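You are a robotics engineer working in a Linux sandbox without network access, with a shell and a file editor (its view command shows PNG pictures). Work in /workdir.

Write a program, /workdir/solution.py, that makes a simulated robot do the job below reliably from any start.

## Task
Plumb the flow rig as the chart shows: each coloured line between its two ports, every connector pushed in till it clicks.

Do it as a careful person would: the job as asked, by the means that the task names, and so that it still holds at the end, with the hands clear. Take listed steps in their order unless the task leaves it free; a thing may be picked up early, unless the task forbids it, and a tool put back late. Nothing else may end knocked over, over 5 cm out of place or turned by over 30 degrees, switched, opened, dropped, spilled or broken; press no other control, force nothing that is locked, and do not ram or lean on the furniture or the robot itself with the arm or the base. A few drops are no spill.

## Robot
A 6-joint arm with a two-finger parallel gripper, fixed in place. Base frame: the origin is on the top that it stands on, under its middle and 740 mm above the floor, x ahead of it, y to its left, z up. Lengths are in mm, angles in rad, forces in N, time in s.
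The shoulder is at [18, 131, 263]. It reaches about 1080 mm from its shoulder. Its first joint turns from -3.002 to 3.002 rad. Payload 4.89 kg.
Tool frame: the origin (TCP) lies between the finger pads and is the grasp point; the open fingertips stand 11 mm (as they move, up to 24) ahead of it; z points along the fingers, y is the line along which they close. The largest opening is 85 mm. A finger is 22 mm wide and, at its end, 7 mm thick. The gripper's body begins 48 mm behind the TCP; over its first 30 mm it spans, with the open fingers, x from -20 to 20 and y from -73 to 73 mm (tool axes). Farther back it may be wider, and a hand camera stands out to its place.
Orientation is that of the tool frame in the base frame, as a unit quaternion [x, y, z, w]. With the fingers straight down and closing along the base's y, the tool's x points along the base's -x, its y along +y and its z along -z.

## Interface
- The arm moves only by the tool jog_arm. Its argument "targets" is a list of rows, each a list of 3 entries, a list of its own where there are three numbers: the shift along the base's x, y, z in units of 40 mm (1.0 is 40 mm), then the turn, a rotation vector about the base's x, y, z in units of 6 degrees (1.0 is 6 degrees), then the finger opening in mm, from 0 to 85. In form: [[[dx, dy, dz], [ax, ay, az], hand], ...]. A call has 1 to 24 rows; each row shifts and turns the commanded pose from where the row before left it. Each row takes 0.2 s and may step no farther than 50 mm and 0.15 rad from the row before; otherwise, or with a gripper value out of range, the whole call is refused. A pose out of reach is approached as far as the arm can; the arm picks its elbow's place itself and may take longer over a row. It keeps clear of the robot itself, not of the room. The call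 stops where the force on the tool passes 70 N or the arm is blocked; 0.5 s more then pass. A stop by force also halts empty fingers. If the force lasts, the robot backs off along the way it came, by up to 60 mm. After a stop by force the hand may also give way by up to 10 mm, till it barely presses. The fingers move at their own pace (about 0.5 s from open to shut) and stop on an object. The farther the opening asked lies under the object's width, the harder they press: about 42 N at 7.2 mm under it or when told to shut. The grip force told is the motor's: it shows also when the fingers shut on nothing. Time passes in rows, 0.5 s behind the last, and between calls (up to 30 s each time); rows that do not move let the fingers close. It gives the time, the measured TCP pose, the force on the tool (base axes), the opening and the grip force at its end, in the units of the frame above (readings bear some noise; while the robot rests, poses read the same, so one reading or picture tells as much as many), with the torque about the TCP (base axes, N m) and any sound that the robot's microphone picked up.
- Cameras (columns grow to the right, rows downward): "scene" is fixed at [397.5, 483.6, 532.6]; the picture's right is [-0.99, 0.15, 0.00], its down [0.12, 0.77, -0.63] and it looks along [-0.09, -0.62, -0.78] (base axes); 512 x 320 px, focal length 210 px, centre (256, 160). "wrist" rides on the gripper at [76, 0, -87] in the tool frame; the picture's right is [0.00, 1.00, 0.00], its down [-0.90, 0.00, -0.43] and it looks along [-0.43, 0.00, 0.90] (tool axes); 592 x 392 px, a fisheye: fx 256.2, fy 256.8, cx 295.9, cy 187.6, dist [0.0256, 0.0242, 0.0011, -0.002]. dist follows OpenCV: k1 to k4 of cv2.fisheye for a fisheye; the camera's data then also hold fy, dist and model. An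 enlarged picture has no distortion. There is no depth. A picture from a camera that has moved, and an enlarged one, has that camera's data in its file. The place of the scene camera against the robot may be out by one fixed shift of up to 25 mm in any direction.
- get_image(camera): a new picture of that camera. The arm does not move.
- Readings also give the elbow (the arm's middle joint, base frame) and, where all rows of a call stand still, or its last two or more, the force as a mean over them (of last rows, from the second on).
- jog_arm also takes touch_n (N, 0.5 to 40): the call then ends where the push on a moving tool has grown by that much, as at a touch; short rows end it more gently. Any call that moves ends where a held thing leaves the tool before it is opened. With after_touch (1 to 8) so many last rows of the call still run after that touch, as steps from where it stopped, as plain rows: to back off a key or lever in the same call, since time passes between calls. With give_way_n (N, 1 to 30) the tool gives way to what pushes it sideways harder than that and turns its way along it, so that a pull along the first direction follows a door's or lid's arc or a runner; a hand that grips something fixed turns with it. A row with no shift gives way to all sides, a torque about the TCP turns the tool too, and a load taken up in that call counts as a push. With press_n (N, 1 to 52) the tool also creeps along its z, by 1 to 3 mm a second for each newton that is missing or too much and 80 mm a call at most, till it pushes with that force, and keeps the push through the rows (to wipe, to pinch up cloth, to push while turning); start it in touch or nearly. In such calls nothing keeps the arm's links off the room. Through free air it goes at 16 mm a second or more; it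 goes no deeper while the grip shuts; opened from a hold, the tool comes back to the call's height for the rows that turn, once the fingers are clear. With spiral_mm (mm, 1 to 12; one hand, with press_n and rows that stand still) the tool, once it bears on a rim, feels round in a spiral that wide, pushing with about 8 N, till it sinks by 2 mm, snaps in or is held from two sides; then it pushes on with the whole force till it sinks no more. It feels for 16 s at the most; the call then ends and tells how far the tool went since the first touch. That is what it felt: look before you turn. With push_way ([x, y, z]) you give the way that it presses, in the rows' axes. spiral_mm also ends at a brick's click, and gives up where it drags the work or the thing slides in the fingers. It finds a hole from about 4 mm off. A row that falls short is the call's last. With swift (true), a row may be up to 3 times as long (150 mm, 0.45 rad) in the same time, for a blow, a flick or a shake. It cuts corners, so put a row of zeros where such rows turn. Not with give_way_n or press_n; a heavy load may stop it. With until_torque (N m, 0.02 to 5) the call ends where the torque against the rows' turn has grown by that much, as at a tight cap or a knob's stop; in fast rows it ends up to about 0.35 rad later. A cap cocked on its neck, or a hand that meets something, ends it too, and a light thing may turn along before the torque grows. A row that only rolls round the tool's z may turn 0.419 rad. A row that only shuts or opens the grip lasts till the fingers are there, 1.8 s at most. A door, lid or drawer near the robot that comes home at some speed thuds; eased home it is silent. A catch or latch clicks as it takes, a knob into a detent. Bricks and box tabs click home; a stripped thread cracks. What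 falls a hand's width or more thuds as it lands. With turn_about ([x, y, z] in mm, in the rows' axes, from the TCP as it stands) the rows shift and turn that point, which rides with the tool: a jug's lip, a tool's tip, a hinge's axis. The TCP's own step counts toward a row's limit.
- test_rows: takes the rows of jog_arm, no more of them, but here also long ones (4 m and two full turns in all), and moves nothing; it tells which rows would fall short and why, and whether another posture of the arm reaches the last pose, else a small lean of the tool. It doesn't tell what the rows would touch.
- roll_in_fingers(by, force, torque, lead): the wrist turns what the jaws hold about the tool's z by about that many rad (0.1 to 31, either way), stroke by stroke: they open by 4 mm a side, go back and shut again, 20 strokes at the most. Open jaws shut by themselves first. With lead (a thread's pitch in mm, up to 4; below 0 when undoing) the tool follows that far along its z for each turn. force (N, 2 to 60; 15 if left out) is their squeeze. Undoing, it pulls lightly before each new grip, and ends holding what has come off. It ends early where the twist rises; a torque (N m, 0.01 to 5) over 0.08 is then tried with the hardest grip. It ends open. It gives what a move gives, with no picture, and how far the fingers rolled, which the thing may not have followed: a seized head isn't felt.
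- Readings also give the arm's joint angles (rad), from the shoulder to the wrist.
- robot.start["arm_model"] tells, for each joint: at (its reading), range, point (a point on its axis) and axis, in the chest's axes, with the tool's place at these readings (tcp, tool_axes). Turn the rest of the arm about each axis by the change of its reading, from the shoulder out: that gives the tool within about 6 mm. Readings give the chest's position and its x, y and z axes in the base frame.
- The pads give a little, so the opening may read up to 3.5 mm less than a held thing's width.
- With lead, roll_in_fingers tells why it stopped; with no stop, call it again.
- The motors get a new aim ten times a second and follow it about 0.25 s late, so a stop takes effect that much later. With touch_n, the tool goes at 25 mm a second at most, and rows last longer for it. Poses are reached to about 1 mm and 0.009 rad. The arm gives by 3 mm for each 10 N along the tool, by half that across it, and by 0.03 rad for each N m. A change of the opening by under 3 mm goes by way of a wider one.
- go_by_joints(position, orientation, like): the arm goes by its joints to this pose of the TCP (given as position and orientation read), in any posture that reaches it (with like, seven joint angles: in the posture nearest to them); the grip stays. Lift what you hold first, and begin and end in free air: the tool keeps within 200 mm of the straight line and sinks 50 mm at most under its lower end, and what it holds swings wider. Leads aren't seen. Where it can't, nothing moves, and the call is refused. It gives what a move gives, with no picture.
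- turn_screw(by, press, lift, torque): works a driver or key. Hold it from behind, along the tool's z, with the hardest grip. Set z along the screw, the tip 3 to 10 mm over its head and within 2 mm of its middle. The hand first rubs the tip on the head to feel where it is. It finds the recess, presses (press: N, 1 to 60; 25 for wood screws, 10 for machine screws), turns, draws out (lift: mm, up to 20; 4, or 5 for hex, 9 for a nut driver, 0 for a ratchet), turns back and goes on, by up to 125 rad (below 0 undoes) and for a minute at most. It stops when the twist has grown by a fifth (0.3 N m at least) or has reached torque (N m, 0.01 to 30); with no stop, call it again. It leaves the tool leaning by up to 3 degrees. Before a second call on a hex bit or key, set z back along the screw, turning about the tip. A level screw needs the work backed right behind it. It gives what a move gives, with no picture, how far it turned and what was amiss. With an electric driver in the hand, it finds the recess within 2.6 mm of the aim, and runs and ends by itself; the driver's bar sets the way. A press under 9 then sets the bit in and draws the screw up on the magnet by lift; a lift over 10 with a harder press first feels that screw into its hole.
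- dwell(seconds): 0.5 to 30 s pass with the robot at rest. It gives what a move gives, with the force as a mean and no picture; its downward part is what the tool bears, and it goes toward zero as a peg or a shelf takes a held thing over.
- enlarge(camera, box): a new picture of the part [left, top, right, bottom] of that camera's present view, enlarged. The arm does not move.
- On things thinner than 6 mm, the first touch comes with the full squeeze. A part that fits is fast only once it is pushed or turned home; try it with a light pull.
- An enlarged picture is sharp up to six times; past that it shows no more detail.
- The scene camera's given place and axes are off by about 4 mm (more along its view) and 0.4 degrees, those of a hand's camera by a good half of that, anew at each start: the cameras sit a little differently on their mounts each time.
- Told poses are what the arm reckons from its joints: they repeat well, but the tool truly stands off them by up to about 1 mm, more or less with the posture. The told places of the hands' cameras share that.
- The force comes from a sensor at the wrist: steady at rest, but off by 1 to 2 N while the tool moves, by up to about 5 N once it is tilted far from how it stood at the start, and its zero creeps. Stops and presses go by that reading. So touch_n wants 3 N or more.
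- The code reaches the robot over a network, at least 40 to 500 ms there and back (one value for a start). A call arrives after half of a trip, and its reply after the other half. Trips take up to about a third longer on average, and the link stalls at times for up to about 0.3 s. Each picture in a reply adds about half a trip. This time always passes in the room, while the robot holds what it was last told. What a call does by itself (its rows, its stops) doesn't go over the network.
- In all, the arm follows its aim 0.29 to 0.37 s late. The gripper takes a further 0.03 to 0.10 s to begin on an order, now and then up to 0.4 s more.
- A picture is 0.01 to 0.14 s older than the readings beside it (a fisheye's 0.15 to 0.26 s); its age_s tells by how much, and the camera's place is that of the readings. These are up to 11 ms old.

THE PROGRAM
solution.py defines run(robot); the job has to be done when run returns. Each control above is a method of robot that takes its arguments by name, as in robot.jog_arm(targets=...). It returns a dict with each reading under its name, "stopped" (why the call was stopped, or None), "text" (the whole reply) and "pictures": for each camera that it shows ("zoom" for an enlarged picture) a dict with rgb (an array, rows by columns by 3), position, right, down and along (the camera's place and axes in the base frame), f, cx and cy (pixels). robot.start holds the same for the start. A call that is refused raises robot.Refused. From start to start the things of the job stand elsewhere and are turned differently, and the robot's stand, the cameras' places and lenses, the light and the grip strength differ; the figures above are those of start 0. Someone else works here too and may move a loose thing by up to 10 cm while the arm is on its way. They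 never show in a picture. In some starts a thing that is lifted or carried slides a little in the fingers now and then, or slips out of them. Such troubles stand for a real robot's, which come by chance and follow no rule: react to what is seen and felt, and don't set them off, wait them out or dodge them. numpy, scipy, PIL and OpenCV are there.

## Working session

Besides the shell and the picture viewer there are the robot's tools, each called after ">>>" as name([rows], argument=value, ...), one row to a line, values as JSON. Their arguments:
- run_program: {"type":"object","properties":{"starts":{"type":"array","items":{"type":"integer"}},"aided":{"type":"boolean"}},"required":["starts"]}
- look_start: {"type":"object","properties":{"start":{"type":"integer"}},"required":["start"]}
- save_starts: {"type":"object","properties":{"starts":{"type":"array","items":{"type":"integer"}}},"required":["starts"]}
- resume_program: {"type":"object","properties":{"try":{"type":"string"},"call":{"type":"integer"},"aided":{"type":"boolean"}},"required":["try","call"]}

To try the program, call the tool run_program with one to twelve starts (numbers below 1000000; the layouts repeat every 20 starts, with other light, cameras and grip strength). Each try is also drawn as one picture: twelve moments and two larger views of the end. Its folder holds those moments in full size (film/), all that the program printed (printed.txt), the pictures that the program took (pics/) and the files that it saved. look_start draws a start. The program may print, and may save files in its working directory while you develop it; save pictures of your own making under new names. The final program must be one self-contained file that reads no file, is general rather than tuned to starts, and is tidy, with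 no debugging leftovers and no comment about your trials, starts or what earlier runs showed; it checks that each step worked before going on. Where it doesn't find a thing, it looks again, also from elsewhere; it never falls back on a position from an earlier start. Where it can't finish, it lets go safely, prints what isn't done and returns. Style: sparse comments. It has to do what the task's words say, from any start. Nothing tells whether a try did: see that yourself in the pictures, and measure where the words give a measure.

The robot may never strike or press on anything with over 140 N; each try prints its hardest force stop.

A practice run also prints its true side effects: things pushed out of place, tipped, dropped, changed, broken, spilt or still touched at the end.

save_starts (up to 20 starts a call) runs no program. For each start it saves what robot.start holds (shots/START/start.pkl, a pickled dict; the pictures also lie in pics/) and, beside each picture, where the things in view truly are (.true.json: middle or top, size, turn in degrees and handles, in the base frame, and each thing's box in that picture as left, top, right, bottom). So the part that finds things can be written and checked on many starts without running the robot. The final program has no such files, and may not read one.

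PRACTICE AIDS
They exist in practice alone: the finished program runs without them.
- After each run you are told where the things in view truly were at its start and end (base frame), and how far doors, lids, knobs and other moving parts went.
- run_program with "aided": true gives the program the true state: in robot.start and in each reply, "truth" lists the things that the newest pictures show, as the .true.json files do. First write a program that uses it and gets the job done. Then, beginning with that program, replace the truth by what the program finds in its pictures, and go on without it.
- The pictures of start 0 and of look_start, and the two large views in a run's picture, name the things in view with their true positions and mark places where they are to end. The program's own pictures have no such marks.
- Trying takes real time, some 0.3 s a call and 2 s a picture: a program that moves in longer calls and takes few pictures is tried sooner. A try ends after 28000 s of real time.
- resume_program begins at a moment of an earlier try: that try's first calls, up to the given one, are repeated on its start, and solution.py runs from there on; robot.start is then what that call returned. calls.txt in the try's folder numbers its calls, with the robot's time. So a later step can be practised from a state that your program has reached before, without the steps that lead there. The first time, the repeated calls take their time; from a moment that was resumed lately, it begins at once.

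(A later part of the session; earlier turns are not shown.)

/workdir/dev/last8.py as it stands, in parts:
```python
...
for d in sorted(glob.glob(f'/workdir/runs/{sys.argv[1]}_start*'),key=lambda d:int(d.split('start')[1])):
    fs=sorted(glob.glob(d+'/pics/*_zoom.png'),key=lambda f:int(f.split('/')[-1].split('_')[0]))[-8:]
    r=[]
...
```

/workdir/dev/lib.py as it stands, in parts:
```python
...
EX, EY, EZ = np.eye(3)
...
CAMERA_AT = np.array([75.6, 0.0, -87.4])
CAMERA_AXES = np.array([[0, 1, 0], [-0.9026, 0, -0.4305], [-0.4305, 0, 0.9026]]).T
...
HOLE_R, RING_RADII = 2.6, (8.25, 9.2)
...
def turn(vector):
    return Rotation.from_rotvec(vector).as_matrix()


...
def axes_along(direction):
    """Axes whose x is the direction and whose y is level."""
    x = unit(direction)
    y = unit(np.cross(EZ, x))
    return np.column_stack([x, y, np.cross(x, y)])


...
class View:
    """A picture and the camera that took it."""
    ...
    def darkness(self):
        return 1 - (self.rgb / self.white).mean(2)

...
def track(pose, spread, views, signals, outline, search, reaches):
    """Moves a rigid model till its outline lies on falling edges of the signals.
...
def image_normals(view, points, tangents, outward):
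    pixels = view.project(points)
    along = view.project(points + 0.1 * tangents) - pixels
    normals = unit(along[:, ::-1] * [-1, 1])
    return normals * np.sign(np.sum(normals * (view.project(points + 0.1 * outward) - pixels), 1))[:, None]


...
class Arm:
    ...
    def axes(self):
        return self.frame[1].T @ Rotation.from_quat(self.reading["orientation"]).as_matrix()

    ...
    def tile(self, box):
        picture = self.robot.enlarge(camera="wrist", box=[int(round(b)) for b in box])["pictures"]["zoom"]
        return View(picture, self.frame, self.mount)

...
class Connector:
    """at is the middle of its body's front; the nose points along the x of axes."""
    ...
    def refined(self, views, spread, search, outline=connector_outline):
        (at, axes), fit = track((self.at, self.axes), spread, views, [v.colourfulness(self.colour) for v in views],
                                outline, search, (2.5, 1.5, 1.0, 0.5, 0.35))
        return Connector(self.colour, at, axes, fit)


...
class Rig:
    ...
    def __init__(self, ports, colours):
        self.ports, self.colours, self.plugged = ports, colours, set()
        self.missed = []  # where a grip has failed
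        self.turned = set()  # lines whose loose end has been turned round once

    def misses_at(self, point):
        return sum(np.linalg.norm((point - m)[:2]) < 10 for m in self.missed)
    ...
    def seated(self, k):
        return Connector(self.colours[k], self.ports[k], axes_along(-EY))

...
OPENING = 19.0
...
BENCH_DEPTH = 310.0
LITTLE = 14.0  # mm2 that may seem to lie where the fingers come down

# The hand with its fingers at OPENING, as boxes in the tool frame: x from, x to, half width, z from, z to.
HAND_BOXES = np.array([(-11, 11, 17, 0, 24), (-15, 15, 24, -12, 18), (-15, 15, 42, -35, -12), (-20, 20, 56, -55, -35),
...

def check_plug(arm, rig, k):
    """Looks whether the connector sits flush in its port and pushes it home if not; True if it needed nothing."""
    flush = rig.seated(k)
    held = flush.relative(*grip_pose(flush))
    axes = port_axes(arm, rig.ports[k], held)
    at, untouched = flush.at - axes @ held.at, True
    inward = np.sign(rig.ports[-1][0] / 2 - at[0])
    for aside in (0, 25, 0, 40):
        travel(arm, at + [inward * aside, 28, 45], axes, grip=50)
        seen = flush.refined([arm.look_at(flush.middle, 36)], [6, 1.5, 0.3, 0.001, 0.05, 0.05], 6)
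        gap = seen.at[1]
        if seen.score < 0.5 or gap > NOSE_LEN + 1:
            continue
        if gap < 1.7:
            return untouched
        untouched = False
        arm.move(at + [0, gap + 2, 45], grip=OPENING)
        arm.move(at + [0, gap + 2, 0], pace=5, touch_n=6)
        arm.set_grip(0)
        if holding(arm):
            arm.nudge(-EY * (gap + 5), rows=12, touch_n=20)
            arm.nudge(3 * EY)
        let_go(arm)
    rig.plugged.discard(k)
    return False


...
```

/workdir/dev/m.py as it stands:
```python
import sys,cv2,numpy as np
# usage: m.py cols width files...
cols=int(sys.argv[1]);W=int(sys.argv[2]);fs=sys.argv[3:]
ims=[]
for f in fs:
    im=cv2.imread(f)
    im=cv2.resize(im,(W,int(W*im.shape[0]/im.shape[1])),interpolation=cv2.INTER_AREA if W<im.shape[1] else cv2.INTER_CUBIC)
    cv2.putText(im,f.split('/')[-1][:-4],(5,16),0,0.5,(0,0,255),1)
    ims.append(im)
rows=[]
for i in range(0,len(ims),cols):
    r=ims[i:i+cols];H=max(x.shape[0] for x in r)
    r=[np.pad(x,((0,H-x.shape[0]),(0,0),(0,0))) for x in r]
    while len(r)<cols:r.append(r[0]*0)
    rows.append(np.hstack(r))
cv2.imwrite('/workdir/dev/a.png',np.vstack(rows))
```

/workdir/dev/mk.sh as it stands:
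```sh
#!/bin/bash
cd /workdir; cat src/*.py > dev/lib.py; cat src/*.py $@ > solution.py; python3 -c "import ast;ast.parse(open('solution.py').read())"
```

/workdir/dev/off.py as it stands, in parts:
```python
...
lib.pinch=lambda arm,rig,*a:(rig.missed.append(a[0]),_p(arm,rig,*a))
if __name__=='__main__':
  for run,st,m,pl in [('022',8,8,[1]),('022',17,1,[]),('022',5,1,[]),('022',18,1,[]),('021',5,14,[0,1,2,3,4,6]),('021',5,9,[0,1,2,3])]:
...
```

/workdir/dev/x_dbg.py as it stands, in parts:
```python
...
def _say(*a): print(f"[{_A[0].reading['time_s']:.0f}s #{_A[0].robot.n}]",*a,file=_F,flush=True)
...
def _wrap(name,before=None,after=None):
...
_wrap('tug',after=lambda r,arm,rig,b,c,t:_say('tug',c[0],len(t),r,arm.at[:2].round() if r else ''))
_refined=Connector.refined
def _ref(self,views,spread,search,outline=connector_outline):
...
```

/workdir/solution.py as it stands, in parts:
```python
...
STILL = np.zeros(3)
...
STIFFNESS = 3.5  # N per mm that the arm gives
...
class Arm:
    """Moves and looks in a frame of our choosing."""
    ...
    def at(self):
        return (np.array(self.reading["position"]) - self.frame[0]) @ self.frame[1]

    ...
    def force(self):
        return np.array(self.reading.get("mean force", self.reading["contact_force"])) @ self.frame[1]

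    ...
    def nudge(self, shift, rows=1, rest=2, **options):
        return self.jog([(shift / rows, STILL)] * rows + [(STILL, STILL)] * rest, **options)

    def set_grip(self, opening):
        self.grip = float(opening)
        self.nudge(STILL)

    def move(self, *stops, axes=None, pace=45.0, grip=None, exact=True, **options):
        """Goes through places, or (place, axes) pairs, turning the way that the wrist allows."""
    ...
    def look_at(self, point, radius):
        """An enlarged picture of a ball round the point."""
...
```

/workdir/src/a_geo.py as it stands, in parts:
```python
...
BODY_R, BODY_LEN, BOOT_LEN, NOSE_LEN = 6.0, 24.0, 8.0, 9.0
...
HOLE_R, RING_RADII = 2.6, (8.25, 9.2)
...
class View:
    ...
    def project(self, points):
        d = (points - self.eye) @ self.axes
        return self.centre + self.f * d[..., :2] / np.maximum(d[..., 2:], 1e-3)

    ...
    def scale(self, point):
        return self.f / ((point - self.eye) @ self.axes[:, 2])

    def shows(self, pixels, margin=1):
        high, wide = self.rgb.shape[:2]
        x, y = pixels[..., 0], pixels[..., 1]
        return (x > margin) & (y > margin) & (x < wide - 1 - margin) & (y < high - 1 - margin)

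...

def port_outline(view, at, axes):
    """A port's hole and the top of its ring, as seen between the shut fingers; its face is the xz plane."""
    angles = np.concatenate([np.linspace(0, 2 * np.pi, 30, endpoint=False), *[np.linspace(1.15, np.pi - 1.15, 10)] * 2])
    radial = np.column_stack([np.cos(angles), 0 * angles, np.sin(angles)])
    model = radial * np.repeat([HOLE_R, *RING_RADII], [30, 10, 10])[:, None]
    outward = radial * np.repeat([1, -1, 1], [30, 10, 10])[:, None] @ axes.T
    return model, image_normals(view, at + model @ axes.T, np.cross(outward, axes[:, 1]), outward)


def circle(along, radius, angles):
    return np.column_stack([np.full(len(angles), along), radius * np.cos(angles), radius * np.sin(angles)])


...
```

View /workdir/dev/a.png

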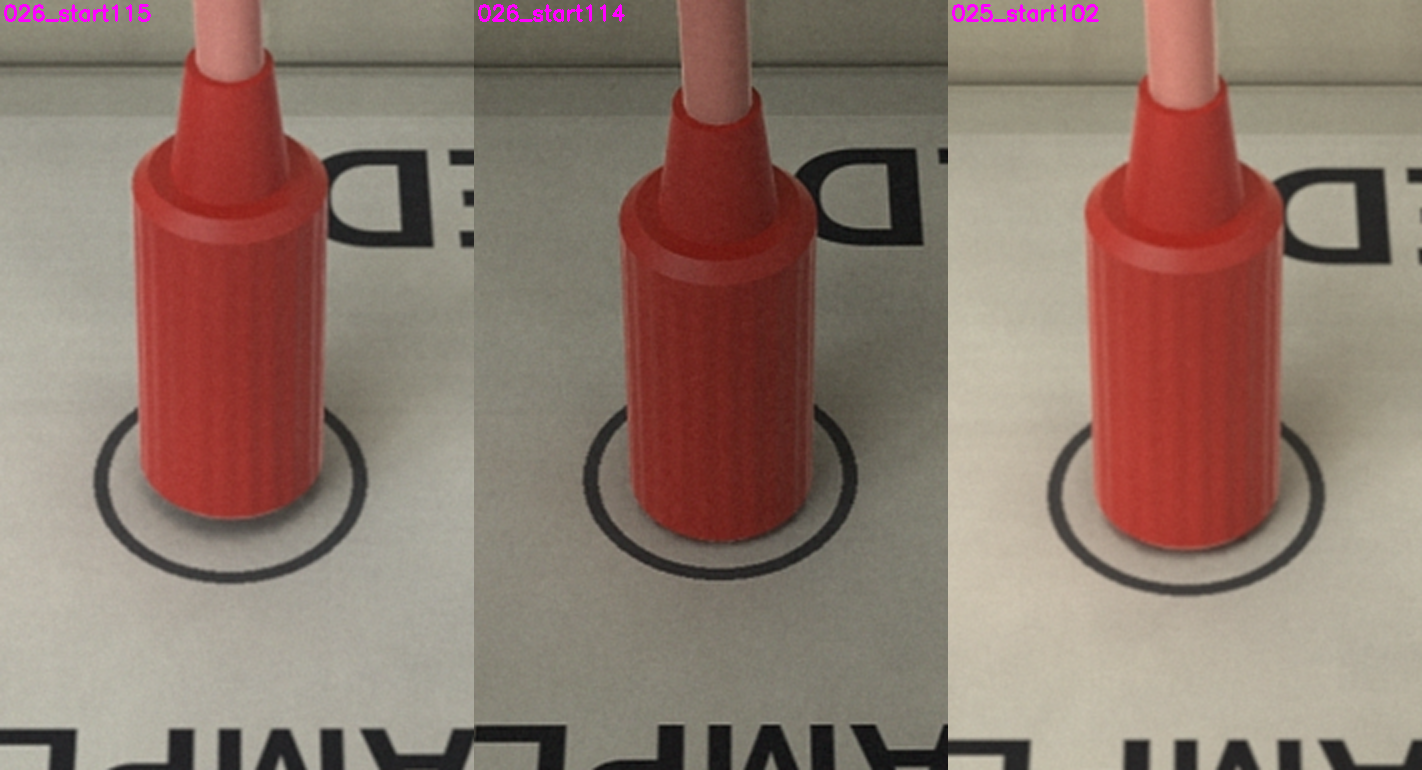

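```bash
cd /workdir && cat runs/026_start115/pics/$(ls runs/026_start115/pics | grep json | sort -n | tail -1); echo; grep -h ' rig ' runs/024_*/debug.txt; cat > dev/gaps.py <<'E'
import sys,glob,json,cv2,numpy as np
sys.path.insert(0,'/workdir/dev')
from lib import *
import lib
def ring_outline(view, at, axes):
    angles = np.tile(np.linspace(-0.2, np.pi + 0.2, 30), 2)
    radial = np.column_stack([np.cos(angles), 0 * angles, np.sin(angles)])
    model = radial * np.repeat(RING_RADII, 30)[:, None]
    outward = radial * np.repeat([-1, 1], 30)[:, None] @ axes.T
    return model, image_normals(view, at + model @ axes.T, np.cross(outward, axes[:, 1]), outward)
XS=[0,105,155,250,300,350,445,495]; COL='green green yellow yellow red blue red blue'.split()
def load(f,frame):
    j=json.load(open(f[:-4]+'.json')); j['rgb']=cv2.imread(f)[...,::-1]
    return View(j,frame,(CAMERA_AT,CAMERA_AXES))
def frame_of(s):
    if s%20 in (0,1,3,6,10,12,13,16,18): return np.array([475,-140.3,0.]),np.eye(3)
    R=turn(EZ*np.pi/4); return np.array([73,245,0.])-12*R[:,1],R
if __name__=='__main__':
  for run_ in sys.argv[1:]:
    for d in sorted(glob.glob(f'/workdir/runs/{run_}_start*'),key=lambda d:int(d.split('start')[1])):
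        s=int(d.split('start')[1]); fr=frame_of(s)
        fs=sorted(glob.glob(d+'/pics/*_zoom.png'),key=lambda f:int(f.split('/')[-1].split('_')[0]))[-8:]
        out=[]
        for k,f in enumerate(fs):
            v=load(f,fr)
            (p,_),fit=track((np.array([XS[k],0,45.]),np.eye(3)),[4,3,4,.001,.001,.001],[v],[v.darkness()],ring_outline,8,(1,.6,.4,.3))
            c=Connector(COL[k],p,axes_along(-EY)).refined([v],[6,0.3,0.01,0.001,0.05,0.05],4)
            out.append(f'{(c.at-p)[1]:5.2f}'+('' if min(fit,c.score)>0.8 else f'?{fit:.1f},{c.score:.1f}'))
        print(s,' '.join(out))
E
python3 dev/gaps.py 025 026
```

```text
{"position": [329.7, 686.6, 178.1], "right": [0.7002, 0.714, -0.0006], "down": [0.558, -0.5468, 0.6242], "along": [0.4453, -0.4375, -0.7812], "f": 1470.6, "cx": 298.3, "cy": 121.9, "age_s": 0.234}
[46s #41] rig [ 474.5 -139.6    0. ] 0.1 ggyyrbrb [ 2.5  1.8 -1.8]
[38s #38] rig [ 80.9 235.7   0. ] 45.3 ggyyrbrb [ 0.5 -0.6 -2.2]
[59s #59] rig [ 475.8 -139.5    0. ] 0.2 ggyyrbrb [-2.4 -2.1  0.5]
[43s #50] rig [ 475.3 -138.1    0. ] -0.2 ggyyrbrb [0.9 1.  1.5]
[54s #40] rig [ 474.4 -140.5    0. ] 0.5 ggyyrbrb [-1.1  0.4 -0.2]
[43s #44] rig [ 79.7 237.8   0. ] 44.7 ggyyrbrb [-2.5 -1.3  1. ]
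[39s #40] rig [ 475.1 -139.6    0. ] 0.1 ggyyrbrb [-1.6 -0.9  1.7]
[43s #41] rig [ 81.5 236.7   0. ] 45.1 ggyyrbrb [1.1 2.4 2.5]
[42s #46] rig [ 80.3 236.3   0. ] 44.9 ggyyrbrb [ 0.5 -1.5  1.5]
[40s #40] rig [ 475.3 -140.2    0. ] 0.1 ggyyrbrb [0.1 0.2 3.5]
[56s #49] rig [ 79.6 238.3   0. ] 44.8 ggyyrbrb [ 0.2 -0.2 -0.4]
[41s #40] rig [ 78.9 237.9   0. ] 44.4 ggyyrbrb [ 1.7 -1.4  0.5]
100  0.15  0.23  0.10  0.14  0.10  0.16?1.0,0.8  0.14  0.17
101  0.13  0.18  0.13?1.0,0.7  0.16  0.24?1.0,0.8  0.16?1.0,0.7  0.12?1.0,0.8  0.16
102  0.10  0.09  0.09?1.0,0.8  0.08  0.10?1.0,0.8  0.11?1.0,0.7  0.61  0.10?1.0,0.7
103  0.25  0.14  0.24  1.15  0.18  0.12?1.0,0.8  0.97  0.14
104  0.14?1.0,0.7  0.12  0.07  0.13  0.11  0.11?1.0,0.7  0.11  0.19?1.0,0.7
105  0.18  0.13  0.11?1.0,0.8  0.18  0.16?1.0,0.7  0.14?1.0,0.7  0.12?1.0,0.7  0.19?1.0,0.7
106  0.13  0.11  0.15?1.0,0.7  0.72  0.12?1.0,0.7  0.26?1.0,0.7  0.09?1.0,0.7  0.11?1.0,0.7
107  0.60  0.24  0.07?1.0,0.8  0.12  0.11?1.0,0.8  0.13?1.0,0.7  0.61  0.17?1.0,0.7
108  0.07  1.08  0.08?1.0,0.7  0.10  0.08?1.0,0.8  0.08?1.0,0.8  0.08  0.09?1.0,0.7
109  0.15?1.0,0.7  0.18  0.18  0.13  0.09?1.0,0.8  0.18?1.0,0.7  0.10  0.13?1.0,0.8
110  0.18  0.12  0.20  0.12  0.24  0.12?1.0,0.8  0.10?1.0,0.8  0.21?1.0,0.7
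111  0.11?1.0,0.7  0.08?1.0,0.8  0.15?1.0,0.7  0.10  0.07?1.0,0.7  0.17?1.0,0.7  0.11?1.0,0.7  0.20?1.0,0.7
112  0.13  0.25  0.17  0.45  0.21  0.19?1.0,0.8  0.09  0.22
113  0.10  0.22  0.11  0.27  0.13  0.15?1.0,0.8  0.10  0.15
114  0.13?1.0,0.7  0.12?1.0,0.8  0.12?1.0,0.7  0.12  0.12?1.0,0.7  0.18?1.0,0.7  0.10?1.0,0.7  0.23?1.0,0.7
115  0.15  0.11  0.10?1.0,0.7  0.12  0.10?1.0,0.7  0.14?1.0,0.7  2.22  0.12?1.0,0.7
116  0.14  0.12  0.09?1.0,0.7  0.52  0.25  0.21?1.0,0.8  0.24  0.16?1.0,0.7
117  0.19  0.18  0.11  0.10  0.12  0.16  0.10  0.24?1.0,0.7
118  0.13  0.15  0.13  0.16  0.14?1.0,0.8  0.10  0.12?1.0,0.7  0.14?1.0,0.7
119  0.11  0.16  0.07  0.09  0.09  0.30  0.36  0.11?1.0,0.7
4725  0.12?1.0,0.8  0.11  0.09?1.0,0.7  0.15  0.10  0.15?1.0,0.7  0.33  0.19?1.0,0.7
83907  0.15?1.0,0.8  0.18?1.0,0.8  0.08?1.0,0.8  0.14  0.10?1.0,0.7  0.19?1.0,0.7  0.11?1.0,0.7  0.14?1.0,0.7
250631  0.13  0.16  0.09?1.0,0.8  0.12  0.13?1.0,0.8  0.36?1.0,0.8  0.14?1.0,0.8  0.14?1.0,0.7
917354  0.63  0.49  0.11  0.22  0.10  0.17?1.0,0.7  0.49  0.33?1.0,0.8
```

```bash
cd /workdir && cat > dev/gaps2.py <<'E'
import re,sys,glob
sys.path.insert(0,'/workdir/dev')
from gaps import *
for run_ in sys.argv[1:]:
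    for d in sorted(glob.glob(f'/workdir/runs/{run_}_start*'),key=lambda d:int(d.split('start')[1])):
        s=int(d.split('start')[1]); fr=frame_of(s)
        txt=open(d+'/debug.txt').read()
        if 'DONE' not in txt: continue
        info={};k=None;order=[]
        for l in txt.split('\n'):
            m=re.search(r'\] plug (\d)',l)
            if m: k=int(m[1])
            m=re.search(r'#(\d+)\]  depth (\S+) \[.*?\] \[(.*)\]',l)
            if m: info[k]=(int(m[1]),float(m[2]),[float(x) for x in m[3].split()]); order.append(k)
        fs=sorted(glob.glob(d+'/pics/*_zoom.png'),key=lambda f:int(f.split('/')[-1].split('_')[0]))[-12:-4]
        for k,f in enumerate(fs):
            v=load(f,fr)
            (p,_),fit=track((np.array([XS[k],0,45.]),np.eye(3)),[4,3,4,.001,.001,.001],[v],[v.darkness()],ring_outline,8,(1,.6,.4,.3))
            c=Connector(COL[k],p,axes_along(-EY)).refined([v],[6,0.3,0.01,0.001,0.05,0.05],4)
            g=(c.at-p)[1]
            first=[j for j in order if COL[j]==COL[k]][0]==k
            if g>0.35 and fit>.8: print(run_,s,k,f'gap {g:.2f} fit {c.score:.2f}','first' if first else 'second',info[k])
E
python3 dev/gaps2.py 022 023 024
```

```text
022 5 0 gap 0.57 fit 0.96 second (545, 9.3, [0.1, -9.1, 0.0])
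022 6 0 gap 0.43 fit 0.94 first (127, 10.2, [-0.1, -10.1, 0.3])
022 9 0 gap 0.45 fit 0.97 second (383, 9.6, [0.1, -9.4, 0.1])
022 12 5 gap 0.41 fit 0.69 second (437, 8.7, [0.1, -8.6, 0.4])
022 17 4 gap 0.70 fit 0.71 first (246, 9.3, [0.3, -9.0, 0.3])
023 0 6 gap 0.44 fit 0.97 first (355, 9.3, [0.0, -9.1, 0.6])
023 5 2 gap 1.02 fit 0.78 first (216, 9.2, [-0.1, -8.9, -0.2])
023 10 6 gap 0.42 fit 0.90 first (426, 9.2, [-0.2, -9.1, -0.2])
023 12 3 gap 0.51 fit 1.00 first (171, 9.3, [-0.2, -9.1, 0.2])
024 1 0 gap 0.57 fit 0.97 first (143, 9.3, [0.1, -9.1, -0.2])
024 1 4 gap 0.49 fit 0.99 first (402, 9.2, [-0.1, -9.1, -0.1])
024 6 1 gap 0.38 fit 0.83 second (241, 9.1, [0.4, -8.9, 0.0])
024 9 2 gap 0.56 fit 0.95 first (280, 9.1, [0.3, -9.0, 0.0])
024 12 0 gap 0.58 fit 0.77 second (128, 9.1, [-0.1, -9.0, -0.1])
024 12 1 gap 0.64 fit 0.72 first (94, 9.2, [0.2, -9.0, 0.1])
024 12 4 gap 1.31 fit 0.91 first (378, 8.8, [-0.1, -8.7, 0.4])
024 12 7 gap 1.40 fit 0.97 first (307, 8.1, [0.1, -8.1, 0.3])
024 16 1 gap 0.89 fit 0.97 first (75, 8.9, [-0.3, -8.7, 0.3])
024 16 7 gap 0.66 fit 0.79 first (307, 8.9, [0.2, -8.8, 0.4])
024 17 2 gap 0.47 fit 0.82 second (321, 9.1, [-0.2, -8.9, 0.2])
024 18 0 gap 0.37 fit 0.90 first (75, 9.3, [0.1, -9.2, 0.1])
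```

```bash
cd /workdir && python3 - <<'E'
import sys; sys.path.insert(0,'dev')
from gaps import *
fr=frame_of(115)
fs=sorted(glob.glob('runs/026_start115/pics/*_zoom.png'),key=lambda f:int(f.split('/')[-1].split('_')[0]))[-18:]
ims=[]
for f in fs:
    v=load(f,fr); P=np.array([445,12,45.]); p=v.project(P); sc=v.scale(P)
    print(f,v.eye.round(),p.round(),round(sc,1),v.shows(p,5))
    if v.shows(p,5) and sc>0:
        z=14/sc; M=np.array([[z,0,250-z*p[0]],[0,z,300-z*p[1]]])
        im=cv2.warpAffine(cv2.imread(f),M,(500,600),flags=cv2.INTER_CUBIC); cv2.putText(im,f.split('/')[-1],(3,20),0,0.7,(255,0,255),2); ims.append(im)
cv2.imwrite('dev/a.png',np.hstack(ims))
E
```

```text
runs/026_start115/pics/376_zoom.png [446. 122. 128.] [299. 290.] 8.4 True
runs/026_start115/pics/389_zoom.png [450. 154. 351.] [288. 527.] 1.3 True
runs/026_start115/pics/391_zoom.png [304. 154. 351.] [484. 524.] 1.3 True
runs/026_start115/pics/393_zoom.png [156. 155. 351.] [681. 525.] 1.3 False
runs/026_start115/pics/395_zoom.png [ 90. 233. 350.] [742. 621.] 1.3 False
runs/026_start115/pics/397_zoom.png [421. 163. 164.] [1207.  419.] 6.4 False
runs/026_start115/pics/399_zoom.png [377. 198. 164.] [1227.  421.] 6.4 False
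runs/026_start115/pics/406_zoom.png [398. 180.  96.] [2048.  614.] 12.2 False
runs/026_start115/pics/409_zoom.png [301. 141. 130.] [1334.  312.] 7.2 False
runs/026_start115/pics/412_zoom.png [301. 122. 130.] [1518.  290.] 8.4 False
runs/026_start115/pics/425_zoom.png [ 18. 142. 176.] [5731. 1058.] 12.4 False
runs/026_start115/pics/427_zoom.png [107. 142. 177.] [3024.  284.] 8.0 False
runs/026_start115/pics/429_zoom.png [156. 142. 179.] [2589.  274.] 7.9 False
runs/026_start115/pics/431_zoom.png [250. 142. 178.] [1843.  271.] 7.9 False
runs/026_start115/pics/433_zoom.png [300. 142. 178.] [1442.  279.] 7.9 False
runs/026_start115/pics/435_zoom.png [352. 143. 178.] [1045.  273.] 7.9 False
runs/026_start115/pics/437_zoom.png [446. 141. 179.] [294. 270.] 7.9 True
runs/026_start115/pics/439_zoom.png [494. 143. 178.] [-98. 270.] 7.9 False
```

View /workdir/dev/a.png

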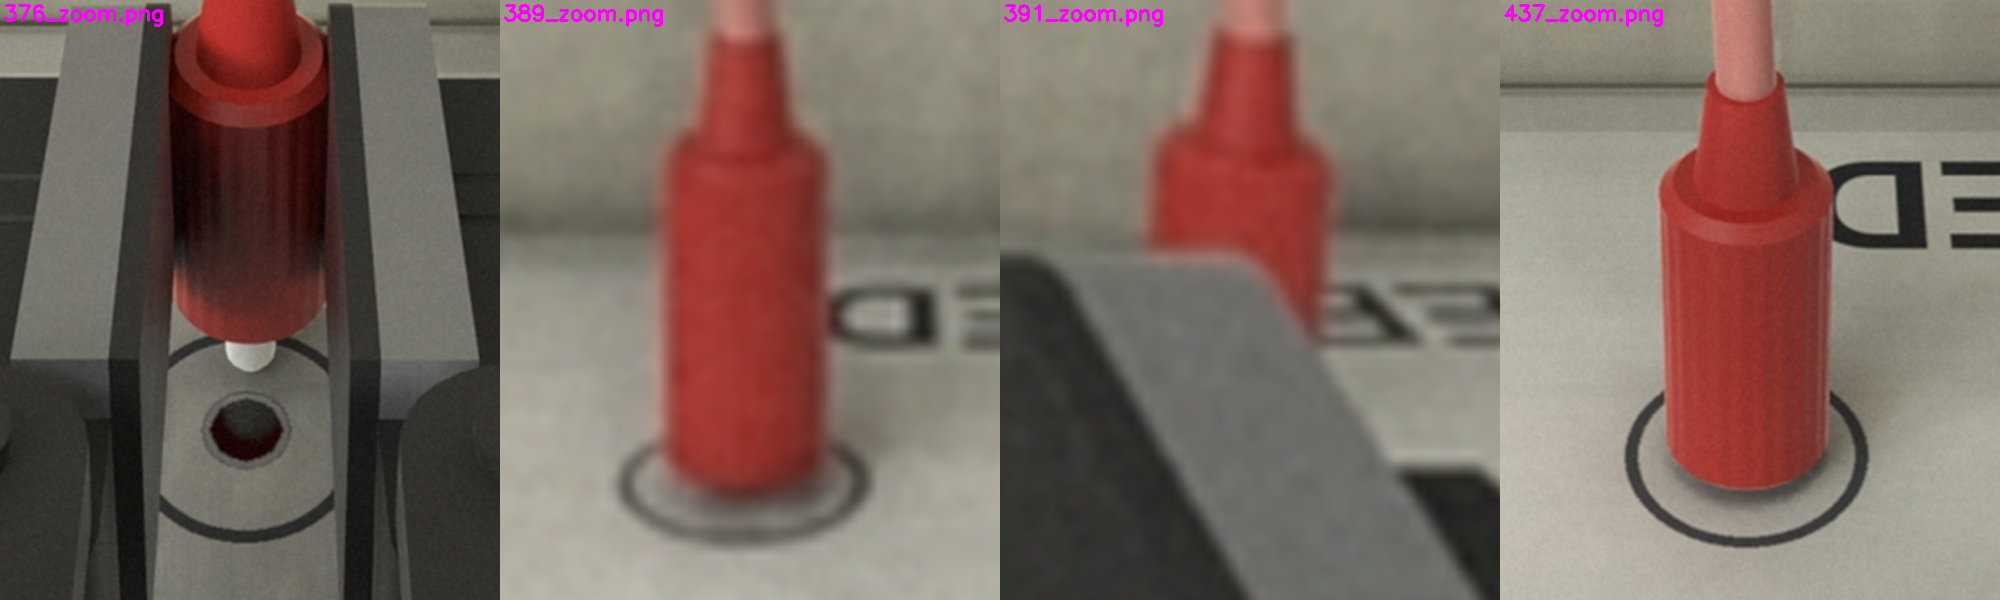

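```bash
cd /workdir && cp solution.py dev/solution_v026.py && cat > dev/x_e1.py <<'E'


class _S:
    def __init__(self, robot):
        self.r = robot
        self.start = dict(robot.start)
        self.start.setdefault("arm_model", None)
        self.Refused = robot.Refused
    def __getattr__(self, n):
        return getattr(self.r, n)


def run(robot):
    print(robot.start.keys(), robot.start.get("pictures", {}).keys())
    s = _S(robot)
    if "wrist" not in s.start.get("pictures", {}):
        s.start["pictures"] = robot.get_image(camera="wrist")["pictures"]
    arm = Arm(s)
    R = turn(EZ * np.pi / 4)
    arm.frame = np.array([73, 245, 0.]) - 12 * R[:, 1], R
    arm.grip = 0.0
    port = np.array([445, 0, 45.])
    def show(name):
        print(name, arm.at.round(2), arm.force.round(1), np.round(arm.reading["ft_torque"], 2), arm.gap, arm.reading.get("heard"), arm.reading.get("stopped"))
        v = arm.look_at(port + 15 * EY, 32)
        cv2.imwrite(name + ".png", v.rgb[..., ::-1].astype(np.uint8))
    show("e0")
    arm.nudge(-10.5 * EY, rows=10, touch_n=18); show("e1")
    arm.nudge(EY * np.clip(arm.force[1] - 3, 0, 30) / STIFFNESS); show("e2")
    arm.set_grip(22); show("e3")
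    arm.move(arm.at + EZ * 35, pace=15); show("e4")
    arm.nudge(STILL, rows=20); show("e5")
E
dev/mk.sh dev/x_e1.py
```

```text
(no output)
```

>>> resume_program(try="026_start115", call=337)

```text
start 115: the program ran to its end; ended at 573 s after 12 calls; force stops 0; side effects: none; picture: runs/027_start115/film.png
truly, at the start (base frame, mm): blue line middle [179.0, 575.0, 6.0]; blue luer connector middle [245.0, 500.0, 6.0], turned -145.0 degrees; blue luer connector middle [209.0, 475.0, 6.0], turned -145.0 degrees; red line middle [65.0, 399.0, 3.0]; red luer connector middle [106.0, 305.0, 6.0], turned -169.0 degrees; red luer connector middle [63.0, 296.0, 6.0], turned -169.0 degrees; yellow line middle [152.0, 669.0, 3.0]; yellow luer connector middle [238.0, 612.0, 6.0], turned -136.0 degrees; yellow luer connector middle [207.0, 581.0, 6.0], turned -136.0 degrees; green line middle [61.0, 567.0, 3.0]; green luer connector middle [161.0, 542.0, 6.0], turned -116.0 degrees; green luer connector middle [141.0, 503.0, 6.0], turned -116.0 degrees; plumbing chart middle [432.0, 243.0, 193.0], turned -133.0 degrees
truly, at the end (base frame, mm): blue line middle [311.0, 612.0, 24.0]; blue luer connector middle [423.0, 595.0, 45.0], turned -134.0 degrees; blue luer connector middle [321.0, 493.0, 45.0], turned -135.0 degrees; red line middle [293.0, 643.0, 13.0]; red luer connector middle [387.0, 561.0, 44.0], turned -135.0 degrees; red luer connector middle [245.0, 545.0, 6.0], turned -175.0 degrees; yellow line middle [149.0, 457.0, 24.0]; yellow luer connector middle [250.0, 422.0, 45.0], turned -135.0 degrees; yellow luer connector middle [183.0, 355.0, 45.0], turned -135.0 degrees; green line middle [42.0, 349.0, 23.0];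 green luer connector middle [147.0, 319.0, 45.0], turned -135.0 degrees; plumbing chart middle [432.0, 243.0, 193.0], turned -133.0 degrees
dict_keys(['stopped', 'text', 'time_s', 'position', 'orientation', 'contact_force', 'mean force', 'ft_torque', 'finger_gap', 'grip_force', 'joint angles', 'elbow', "joints allow a turn about the tool's z of", 'chest position', 'chest axes', 'pictures', 'arm_model']) dict_keys([])
e0 [445.12  27.49  65.8 ] [-1.3  6.4  0.8] [ 0.   -0.14 -0.02] 12.1 None None
e1 [445.12  19.42  66.1 ] [-1.4 11.7  0.6] [ 0.2  -0.05  0.01] 11.2 snap None
e2 [445.19  19.35  66.  ] [-1.8  6.   0.3] [ 0.09 -0.12 -0.01] 11.2 None None
e3 [445.12  19.42  66.  ] [-1.3  1.7  0.8] [-0.02 -0.23  0.01] 22.0 None None
e4 [445.41  18.86 100.7 ] [-1.3  1.4  0.8] [-0.01 -0.25  0.  ] 22.0 None None
e5 [445.41  18.86 100.6 ] [-1.2  1.4  0.7] [ 0.05 -0.22  0.02] 22.0 None None
```

```bash
cd /workdir && cp dev/solution_v026.py solution.py && python3 dev/m.py 3 600 runs/027_start115/e[0-5].png
```

```text
(no output)
```

View /workdir/dev/a.png

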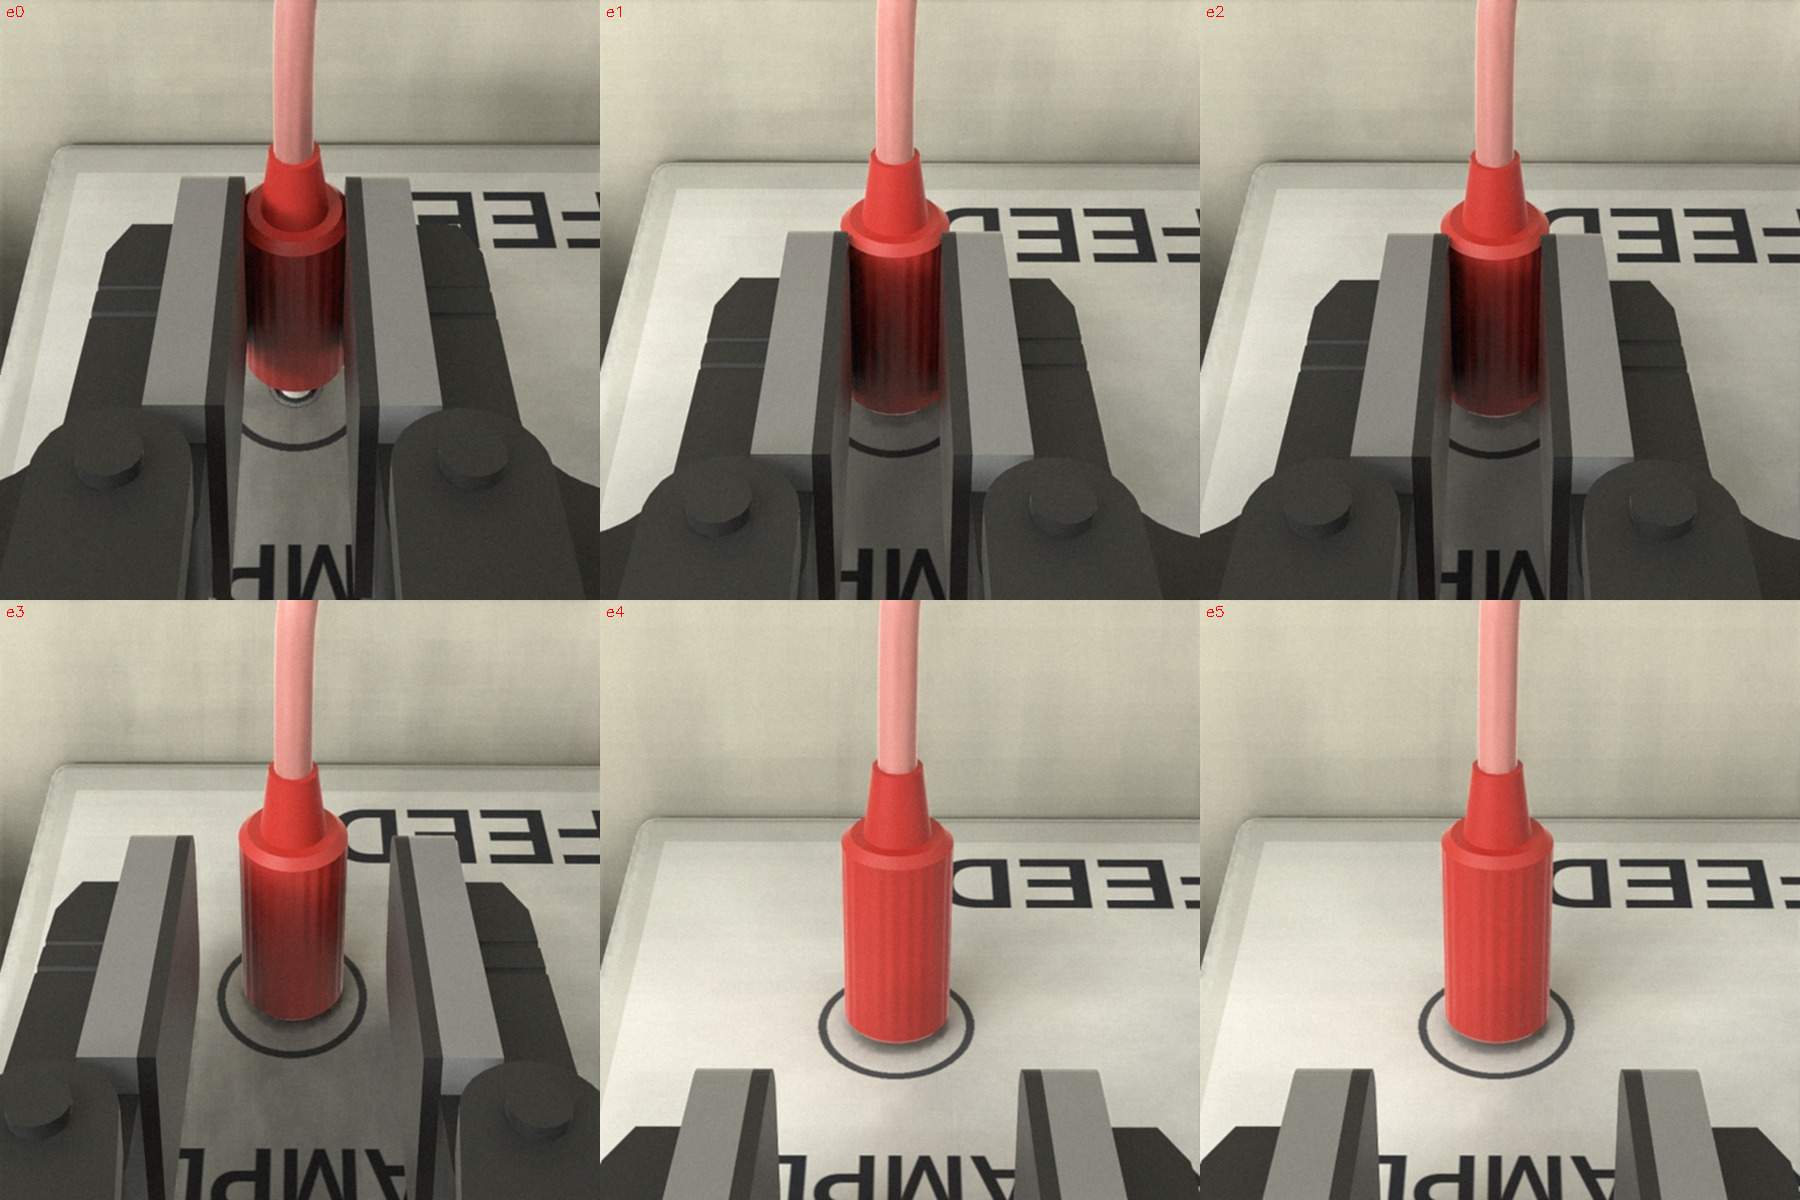

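```bash
cd /workdir && python3 - <<'E'
def sub(path, pairs):
    s=open(path).read()
    for a,b in pairs:
        assert s.count(a)==1,(path,a,s.count(a))
        s=s.replace(a,b)
    open(path,'w').write(s)
s=open('src/a_geo.py').read()
old=s[s.index('def port_outline'):s.index('def circle(')]
sub('src/a_geo.py',[(old,'''def face_outline(view, at, axes, angles, radii, sides):
    """Round edges on a port's face, which is the xz plane; side 1 is light outside, -1 light inside."""
    radial = np.column_stack([np.cos(angles), 0 * angles, np.sin(angles)])
    model, outward = radial * radii[:, None], radial * sides[:, None] @ axes.T
    return model, image_normals(view, at + model @ axes.T, np.cross(outward, axes[:, 1]), outward)


def port_outline(view, at, axes):
    """A port's hole and the top of its ring, as seen between the shut fingers."""
    angles = np.concatenate([np.linspace(0, 2 * np.pi, 30, endpoint=False), *[np.linspace(1.15, np.pi - 1.15, 10)] * 2])
    counts = [30, 10, 10]
    return face_outline(view, at, axes, angles, np.repeat([HOLE_R, *RING_RADII], counts), np.repeat([1, -1, 1], counts))


def ring_outline(view, at, axes):
    """The upper half of a port's ring, which a plugged connector leaves in sight."""
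    angles = np.tile(np.linspace(-0.2, np.pi + 0.2, 30), 2)
    return face_outline(view, at, axes, angles, np.repeat(RING_RADII, 30), np.repeat([-1, 1], 30))


''')])
E
dev/mk.sh; cp dev/solution_v026.py solution.py; cat > dev/gaps3.py <<'E'
import re,sys,glob
sys.path.insert(0,'/workdir/dev')
from gaps import *
from multiprocessing import Pool
SP=[[6,0.3,0.01,0.001,0.05,0.05],[6,1.5,0.01,0.001,0.05,0.05],[6,1.5,0.1,0.001,0.05,0.05],[6,1.5,0.3,0.001,0.05,0.05]]
def one(d):
    s=int(d.split('start')[1]); txt=open(d+'/debug.txt').read(); R=[]
    if 'DONE' not in txt: return R
    m=re.search(r'rig \[(.*?)\] (\S+) \S+ \[(.*?)\]',txt)
    fr=np.array(m[1].split(),float),turn(EZ*np.radians(float(m[2])))
    fs=sorted(glob.glob(d+'/pics/*_zoom.png'),key=lambda f:int(f.split('/')[-1].split('_')[0]))[-12:-4]
    for k,f in enumerate(fs):
        j=json.load(open(f[:-4]+'.json')); j['rgb']=cv2.imread(f)[...,::-1]
        v=View(j,fr,(CAMERA_AT+np.array(m[3].split(),float),CAMERA_AXES))
        row=[]
        for ry in (0.01,3):
            (p,_),fit=track((np.array([XS[k],0,45.]),np.eye(3)),[3,ry,3,.001,.001,.001],[v],[v.darkness()],lib.ring_outline,6,(1,.6,.4,.3))
            for sp in SP:
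                c=Connector(COL[k],p,axes_along(-EY)).refined([v],sp,6)
                row.append(((c.at-p)[1],c.score,fit))
        R.append(row)
    return R
if __name__=='__main__':
    ds=glob.glob('/workdir/runs/02[34]_start*')
    R=np.array([r for x in Pool(4).map(one,ds) for r in x])
    np.set_printoptions(precision=2,suppress=True)
    for i in range(8): print(i,'gap',np.percentile(R[:,i,0],[0,10,50,80,90,100]),'score',np.percentile(R[:,i,1],[0,5,50]),'ring',R[:,i,2].min())
E
python3 dev/gaps3.py
```

```text
0 gap [0.05 0.1  0.17 0.24 0.35 1.44] score [0.7  0.9  0.96] ring 0.65
1 gap [0.05 0.1  0.17 0.24 0.35 1.44] score [0.7  0.9  0.96] ring 0.65
2 gap [0.03 0.09 0.15 0.22 0.33 1.39] score [0.7  0.91 0.96] ring 0.65
3 gap [-0.31 -0.13  0.07  0.27  0.36  1.13] score [0.73 0.92 0.96] ring 0.65
4 gap [0.04 0.09 0.15 0.21 0.33 1.41] score [0.7  0.71 0.81] ring 1.0
5 gap [0.04 0.09 0.15 0.21 0.33 1.41] score [0.7  0.71 0.81] ring 1.0
6 gap [0.06 0.12 0.18 0.24 0.36 1.45] score [0.7  0.72 0.82] ring 1.0
7 gap [0.19 0.33 0.45 0.54 0.64 1.78] score [0.71 0.76 0.96] ring 1.0
```

```bash
cd /workdir && grep -c ring_outline src/a_geo.py && python3 - <<'E'
def sub(path, pairs):
    s=open(path).read()
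    for a,b in pairs:
        assert s.count(a)==1,(path,a,s.count(a))
        s=s.replace(a,b)
    open(path,'w').write(s)
sub('src/d_hand.py',[
("""        self.turned = set()  # lines whose loose end has been turned round once
""","""        self.turned = set()  # lines whose loose end has been turned round once
        self.pushes = [0] * len(ports)  # how often each plugged connector has been pushed again
"""),
("LITTLE = 14.0  # mm2 that may seem to lie where the fingers come down\n",
 "LITTLE = 14.0  # mm2 that may seem to lie where the fingers come down\nFLUSH = 0.5  # mm that a connector may stand out of its port\n"),
('''def check_plug(arm, rig, k):
''','''def standing_out(arm, rig, k):
    """The gap between a plugged connector and the ring round its port; None if it is not seen there."""
    plugged = rig.seated(k)
    view = arm.look_at(plugged.middle, 36)
    (ring, _), fit = track((rig.ports[k], np.eye(3)), [3, 0.3, 3, 0.001, 0.001, 0.001],
                           [view], [view.darkness()], ring_outline, 4, (1, 0.6, 0.4, 0.3))
    if fit > 0.5:
        plugged.at = ring
    seen = plugged.refined([view], [6, 1.5, 0.1, 0.001, 0.05, 0.05], 6)
    gap = (seen.at - plugged.at)[1]
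    return gap if seen.score > 0.5 and gap < NOSE_LEN + 1 else None


def check_plug(arm, rig, k):
'''),
("""        seen = flush.refined([arm.look_at(flush.middle, 36)], [6, 1.5, 0.3, 0.001, 0.05, 0.05], 6)
        gap = seen.at[1]
        if seen.score < 0.5 or gap > NOSE_LEN + 1:
            continue
        if gap < 1.7:
            return untouched
        untouched = False
        arm.move(at + [0, gap + 2, 45], grip=OPENING)
        arm.move(at + [0, gap + 2, 0], pace=5, touch_n=6)
""","""        gap = standing_out(arm, rig, k)
        if gap is None:
            continue
        if gap < (FLUSH if rig.pushes[k] < 2 else 3 * FLUSH):
            return untouched
        rig.pushes[k] += 1
        untouched = False
        arm.move(at + [0, gap + 3.5, 45], grip=OPENING)
        arm.move(at + [0, gap + 3.5, 0], pace=5, touch_n=6)
"""),
])
s=open('dev/x_dbg.py').read()
s=s[:s.index('_refined=Connector.refined')]+"_wrap('standing_out',after=lambda r,arm,rig,k:_say(' flush',k,r if r is None else round(r,2)))\n"
open('dev/x_dbg.py','w').write(s)
E
cat > dev/x_force.py <<'E'
_so=standing_out
def standing_out(arm,rig,k):
    g=_so(arm,rig,k)
    return max(g,0.55) if g is not None and rig.pushes[k]==0 else g
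E
dev/mk.sh dev/x_log.py dev/x_dbg.py dev/x_force.py; sed -n '/^def standing_out/,/^LANE/p' dev/lib.py
```

```text
1
def standing_out(arm, rig, k):
    """The gap between a plugged connector and the ring round its port; None if it is not seen there."""
    plugged = rig.seated(k)
    view = arm.look_at(plugged.middle, 36)
    (ring, _), fit = track((rig.ports[k], np.eye(3)), [3, 0.3, 3, 0.001, 0.001, 0.001],
                           [view], [view.darkness()], ring_outline, 4, (1, 0.6, 0.4, 0.3))
    if fit > 0.5:
        plugged.at = ring
    seen = plugged.refined([view], [6, 1.5, 0.1, 0.001, 0.05, 0.05], 6)
    gap = (seen.at - plugged.at)[1]
    return gap if seen.score > 0.5 and gap < NOSE_LEN + 1 else None


def check_plug(arm, rig, k):
    """Looks whether the connector sits flush in its port and pushes it home if not; True if it needed nothing."""
    flush = rig.seated(k)
    held = flush.relative(*grip_pose(flush))
    axes = port_axes(arm, rig.ports[k], held)
    at, untouched = flush.at - axes @ held.at, True
    inward = np.sign(rig.ports[-1][0] / 2 - at[0])
    for aside in (0, 25, 0, 40):
        travel(arm, at + [inward * aside, 28, 45], axes, grip=50)
        gap = standing_out(arm, rig, k)
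        if gap is None:
            continue
        if gap < (FLUSH if rig.pushes[k] < 2 else 3 * FLUSH):
            return untouched
        rig.pushes[k] += 1
        untouched = False
        arm.move(at + [0, gap + 3.5, 45], grip=OPENING)
        arm.move(at + [0, gap + 3.5, 0], pace=5, touch_n=6)
        arm.set_grip(0)
        if holding(arm):
            arm.nudge(-EY * (gap + 5), rows=12, touch_n=20)
            arm.nudge(3 * EY)
        let_go(arm)
    rig.plugged.discard(k)
    return False


LANE = 55.0
```

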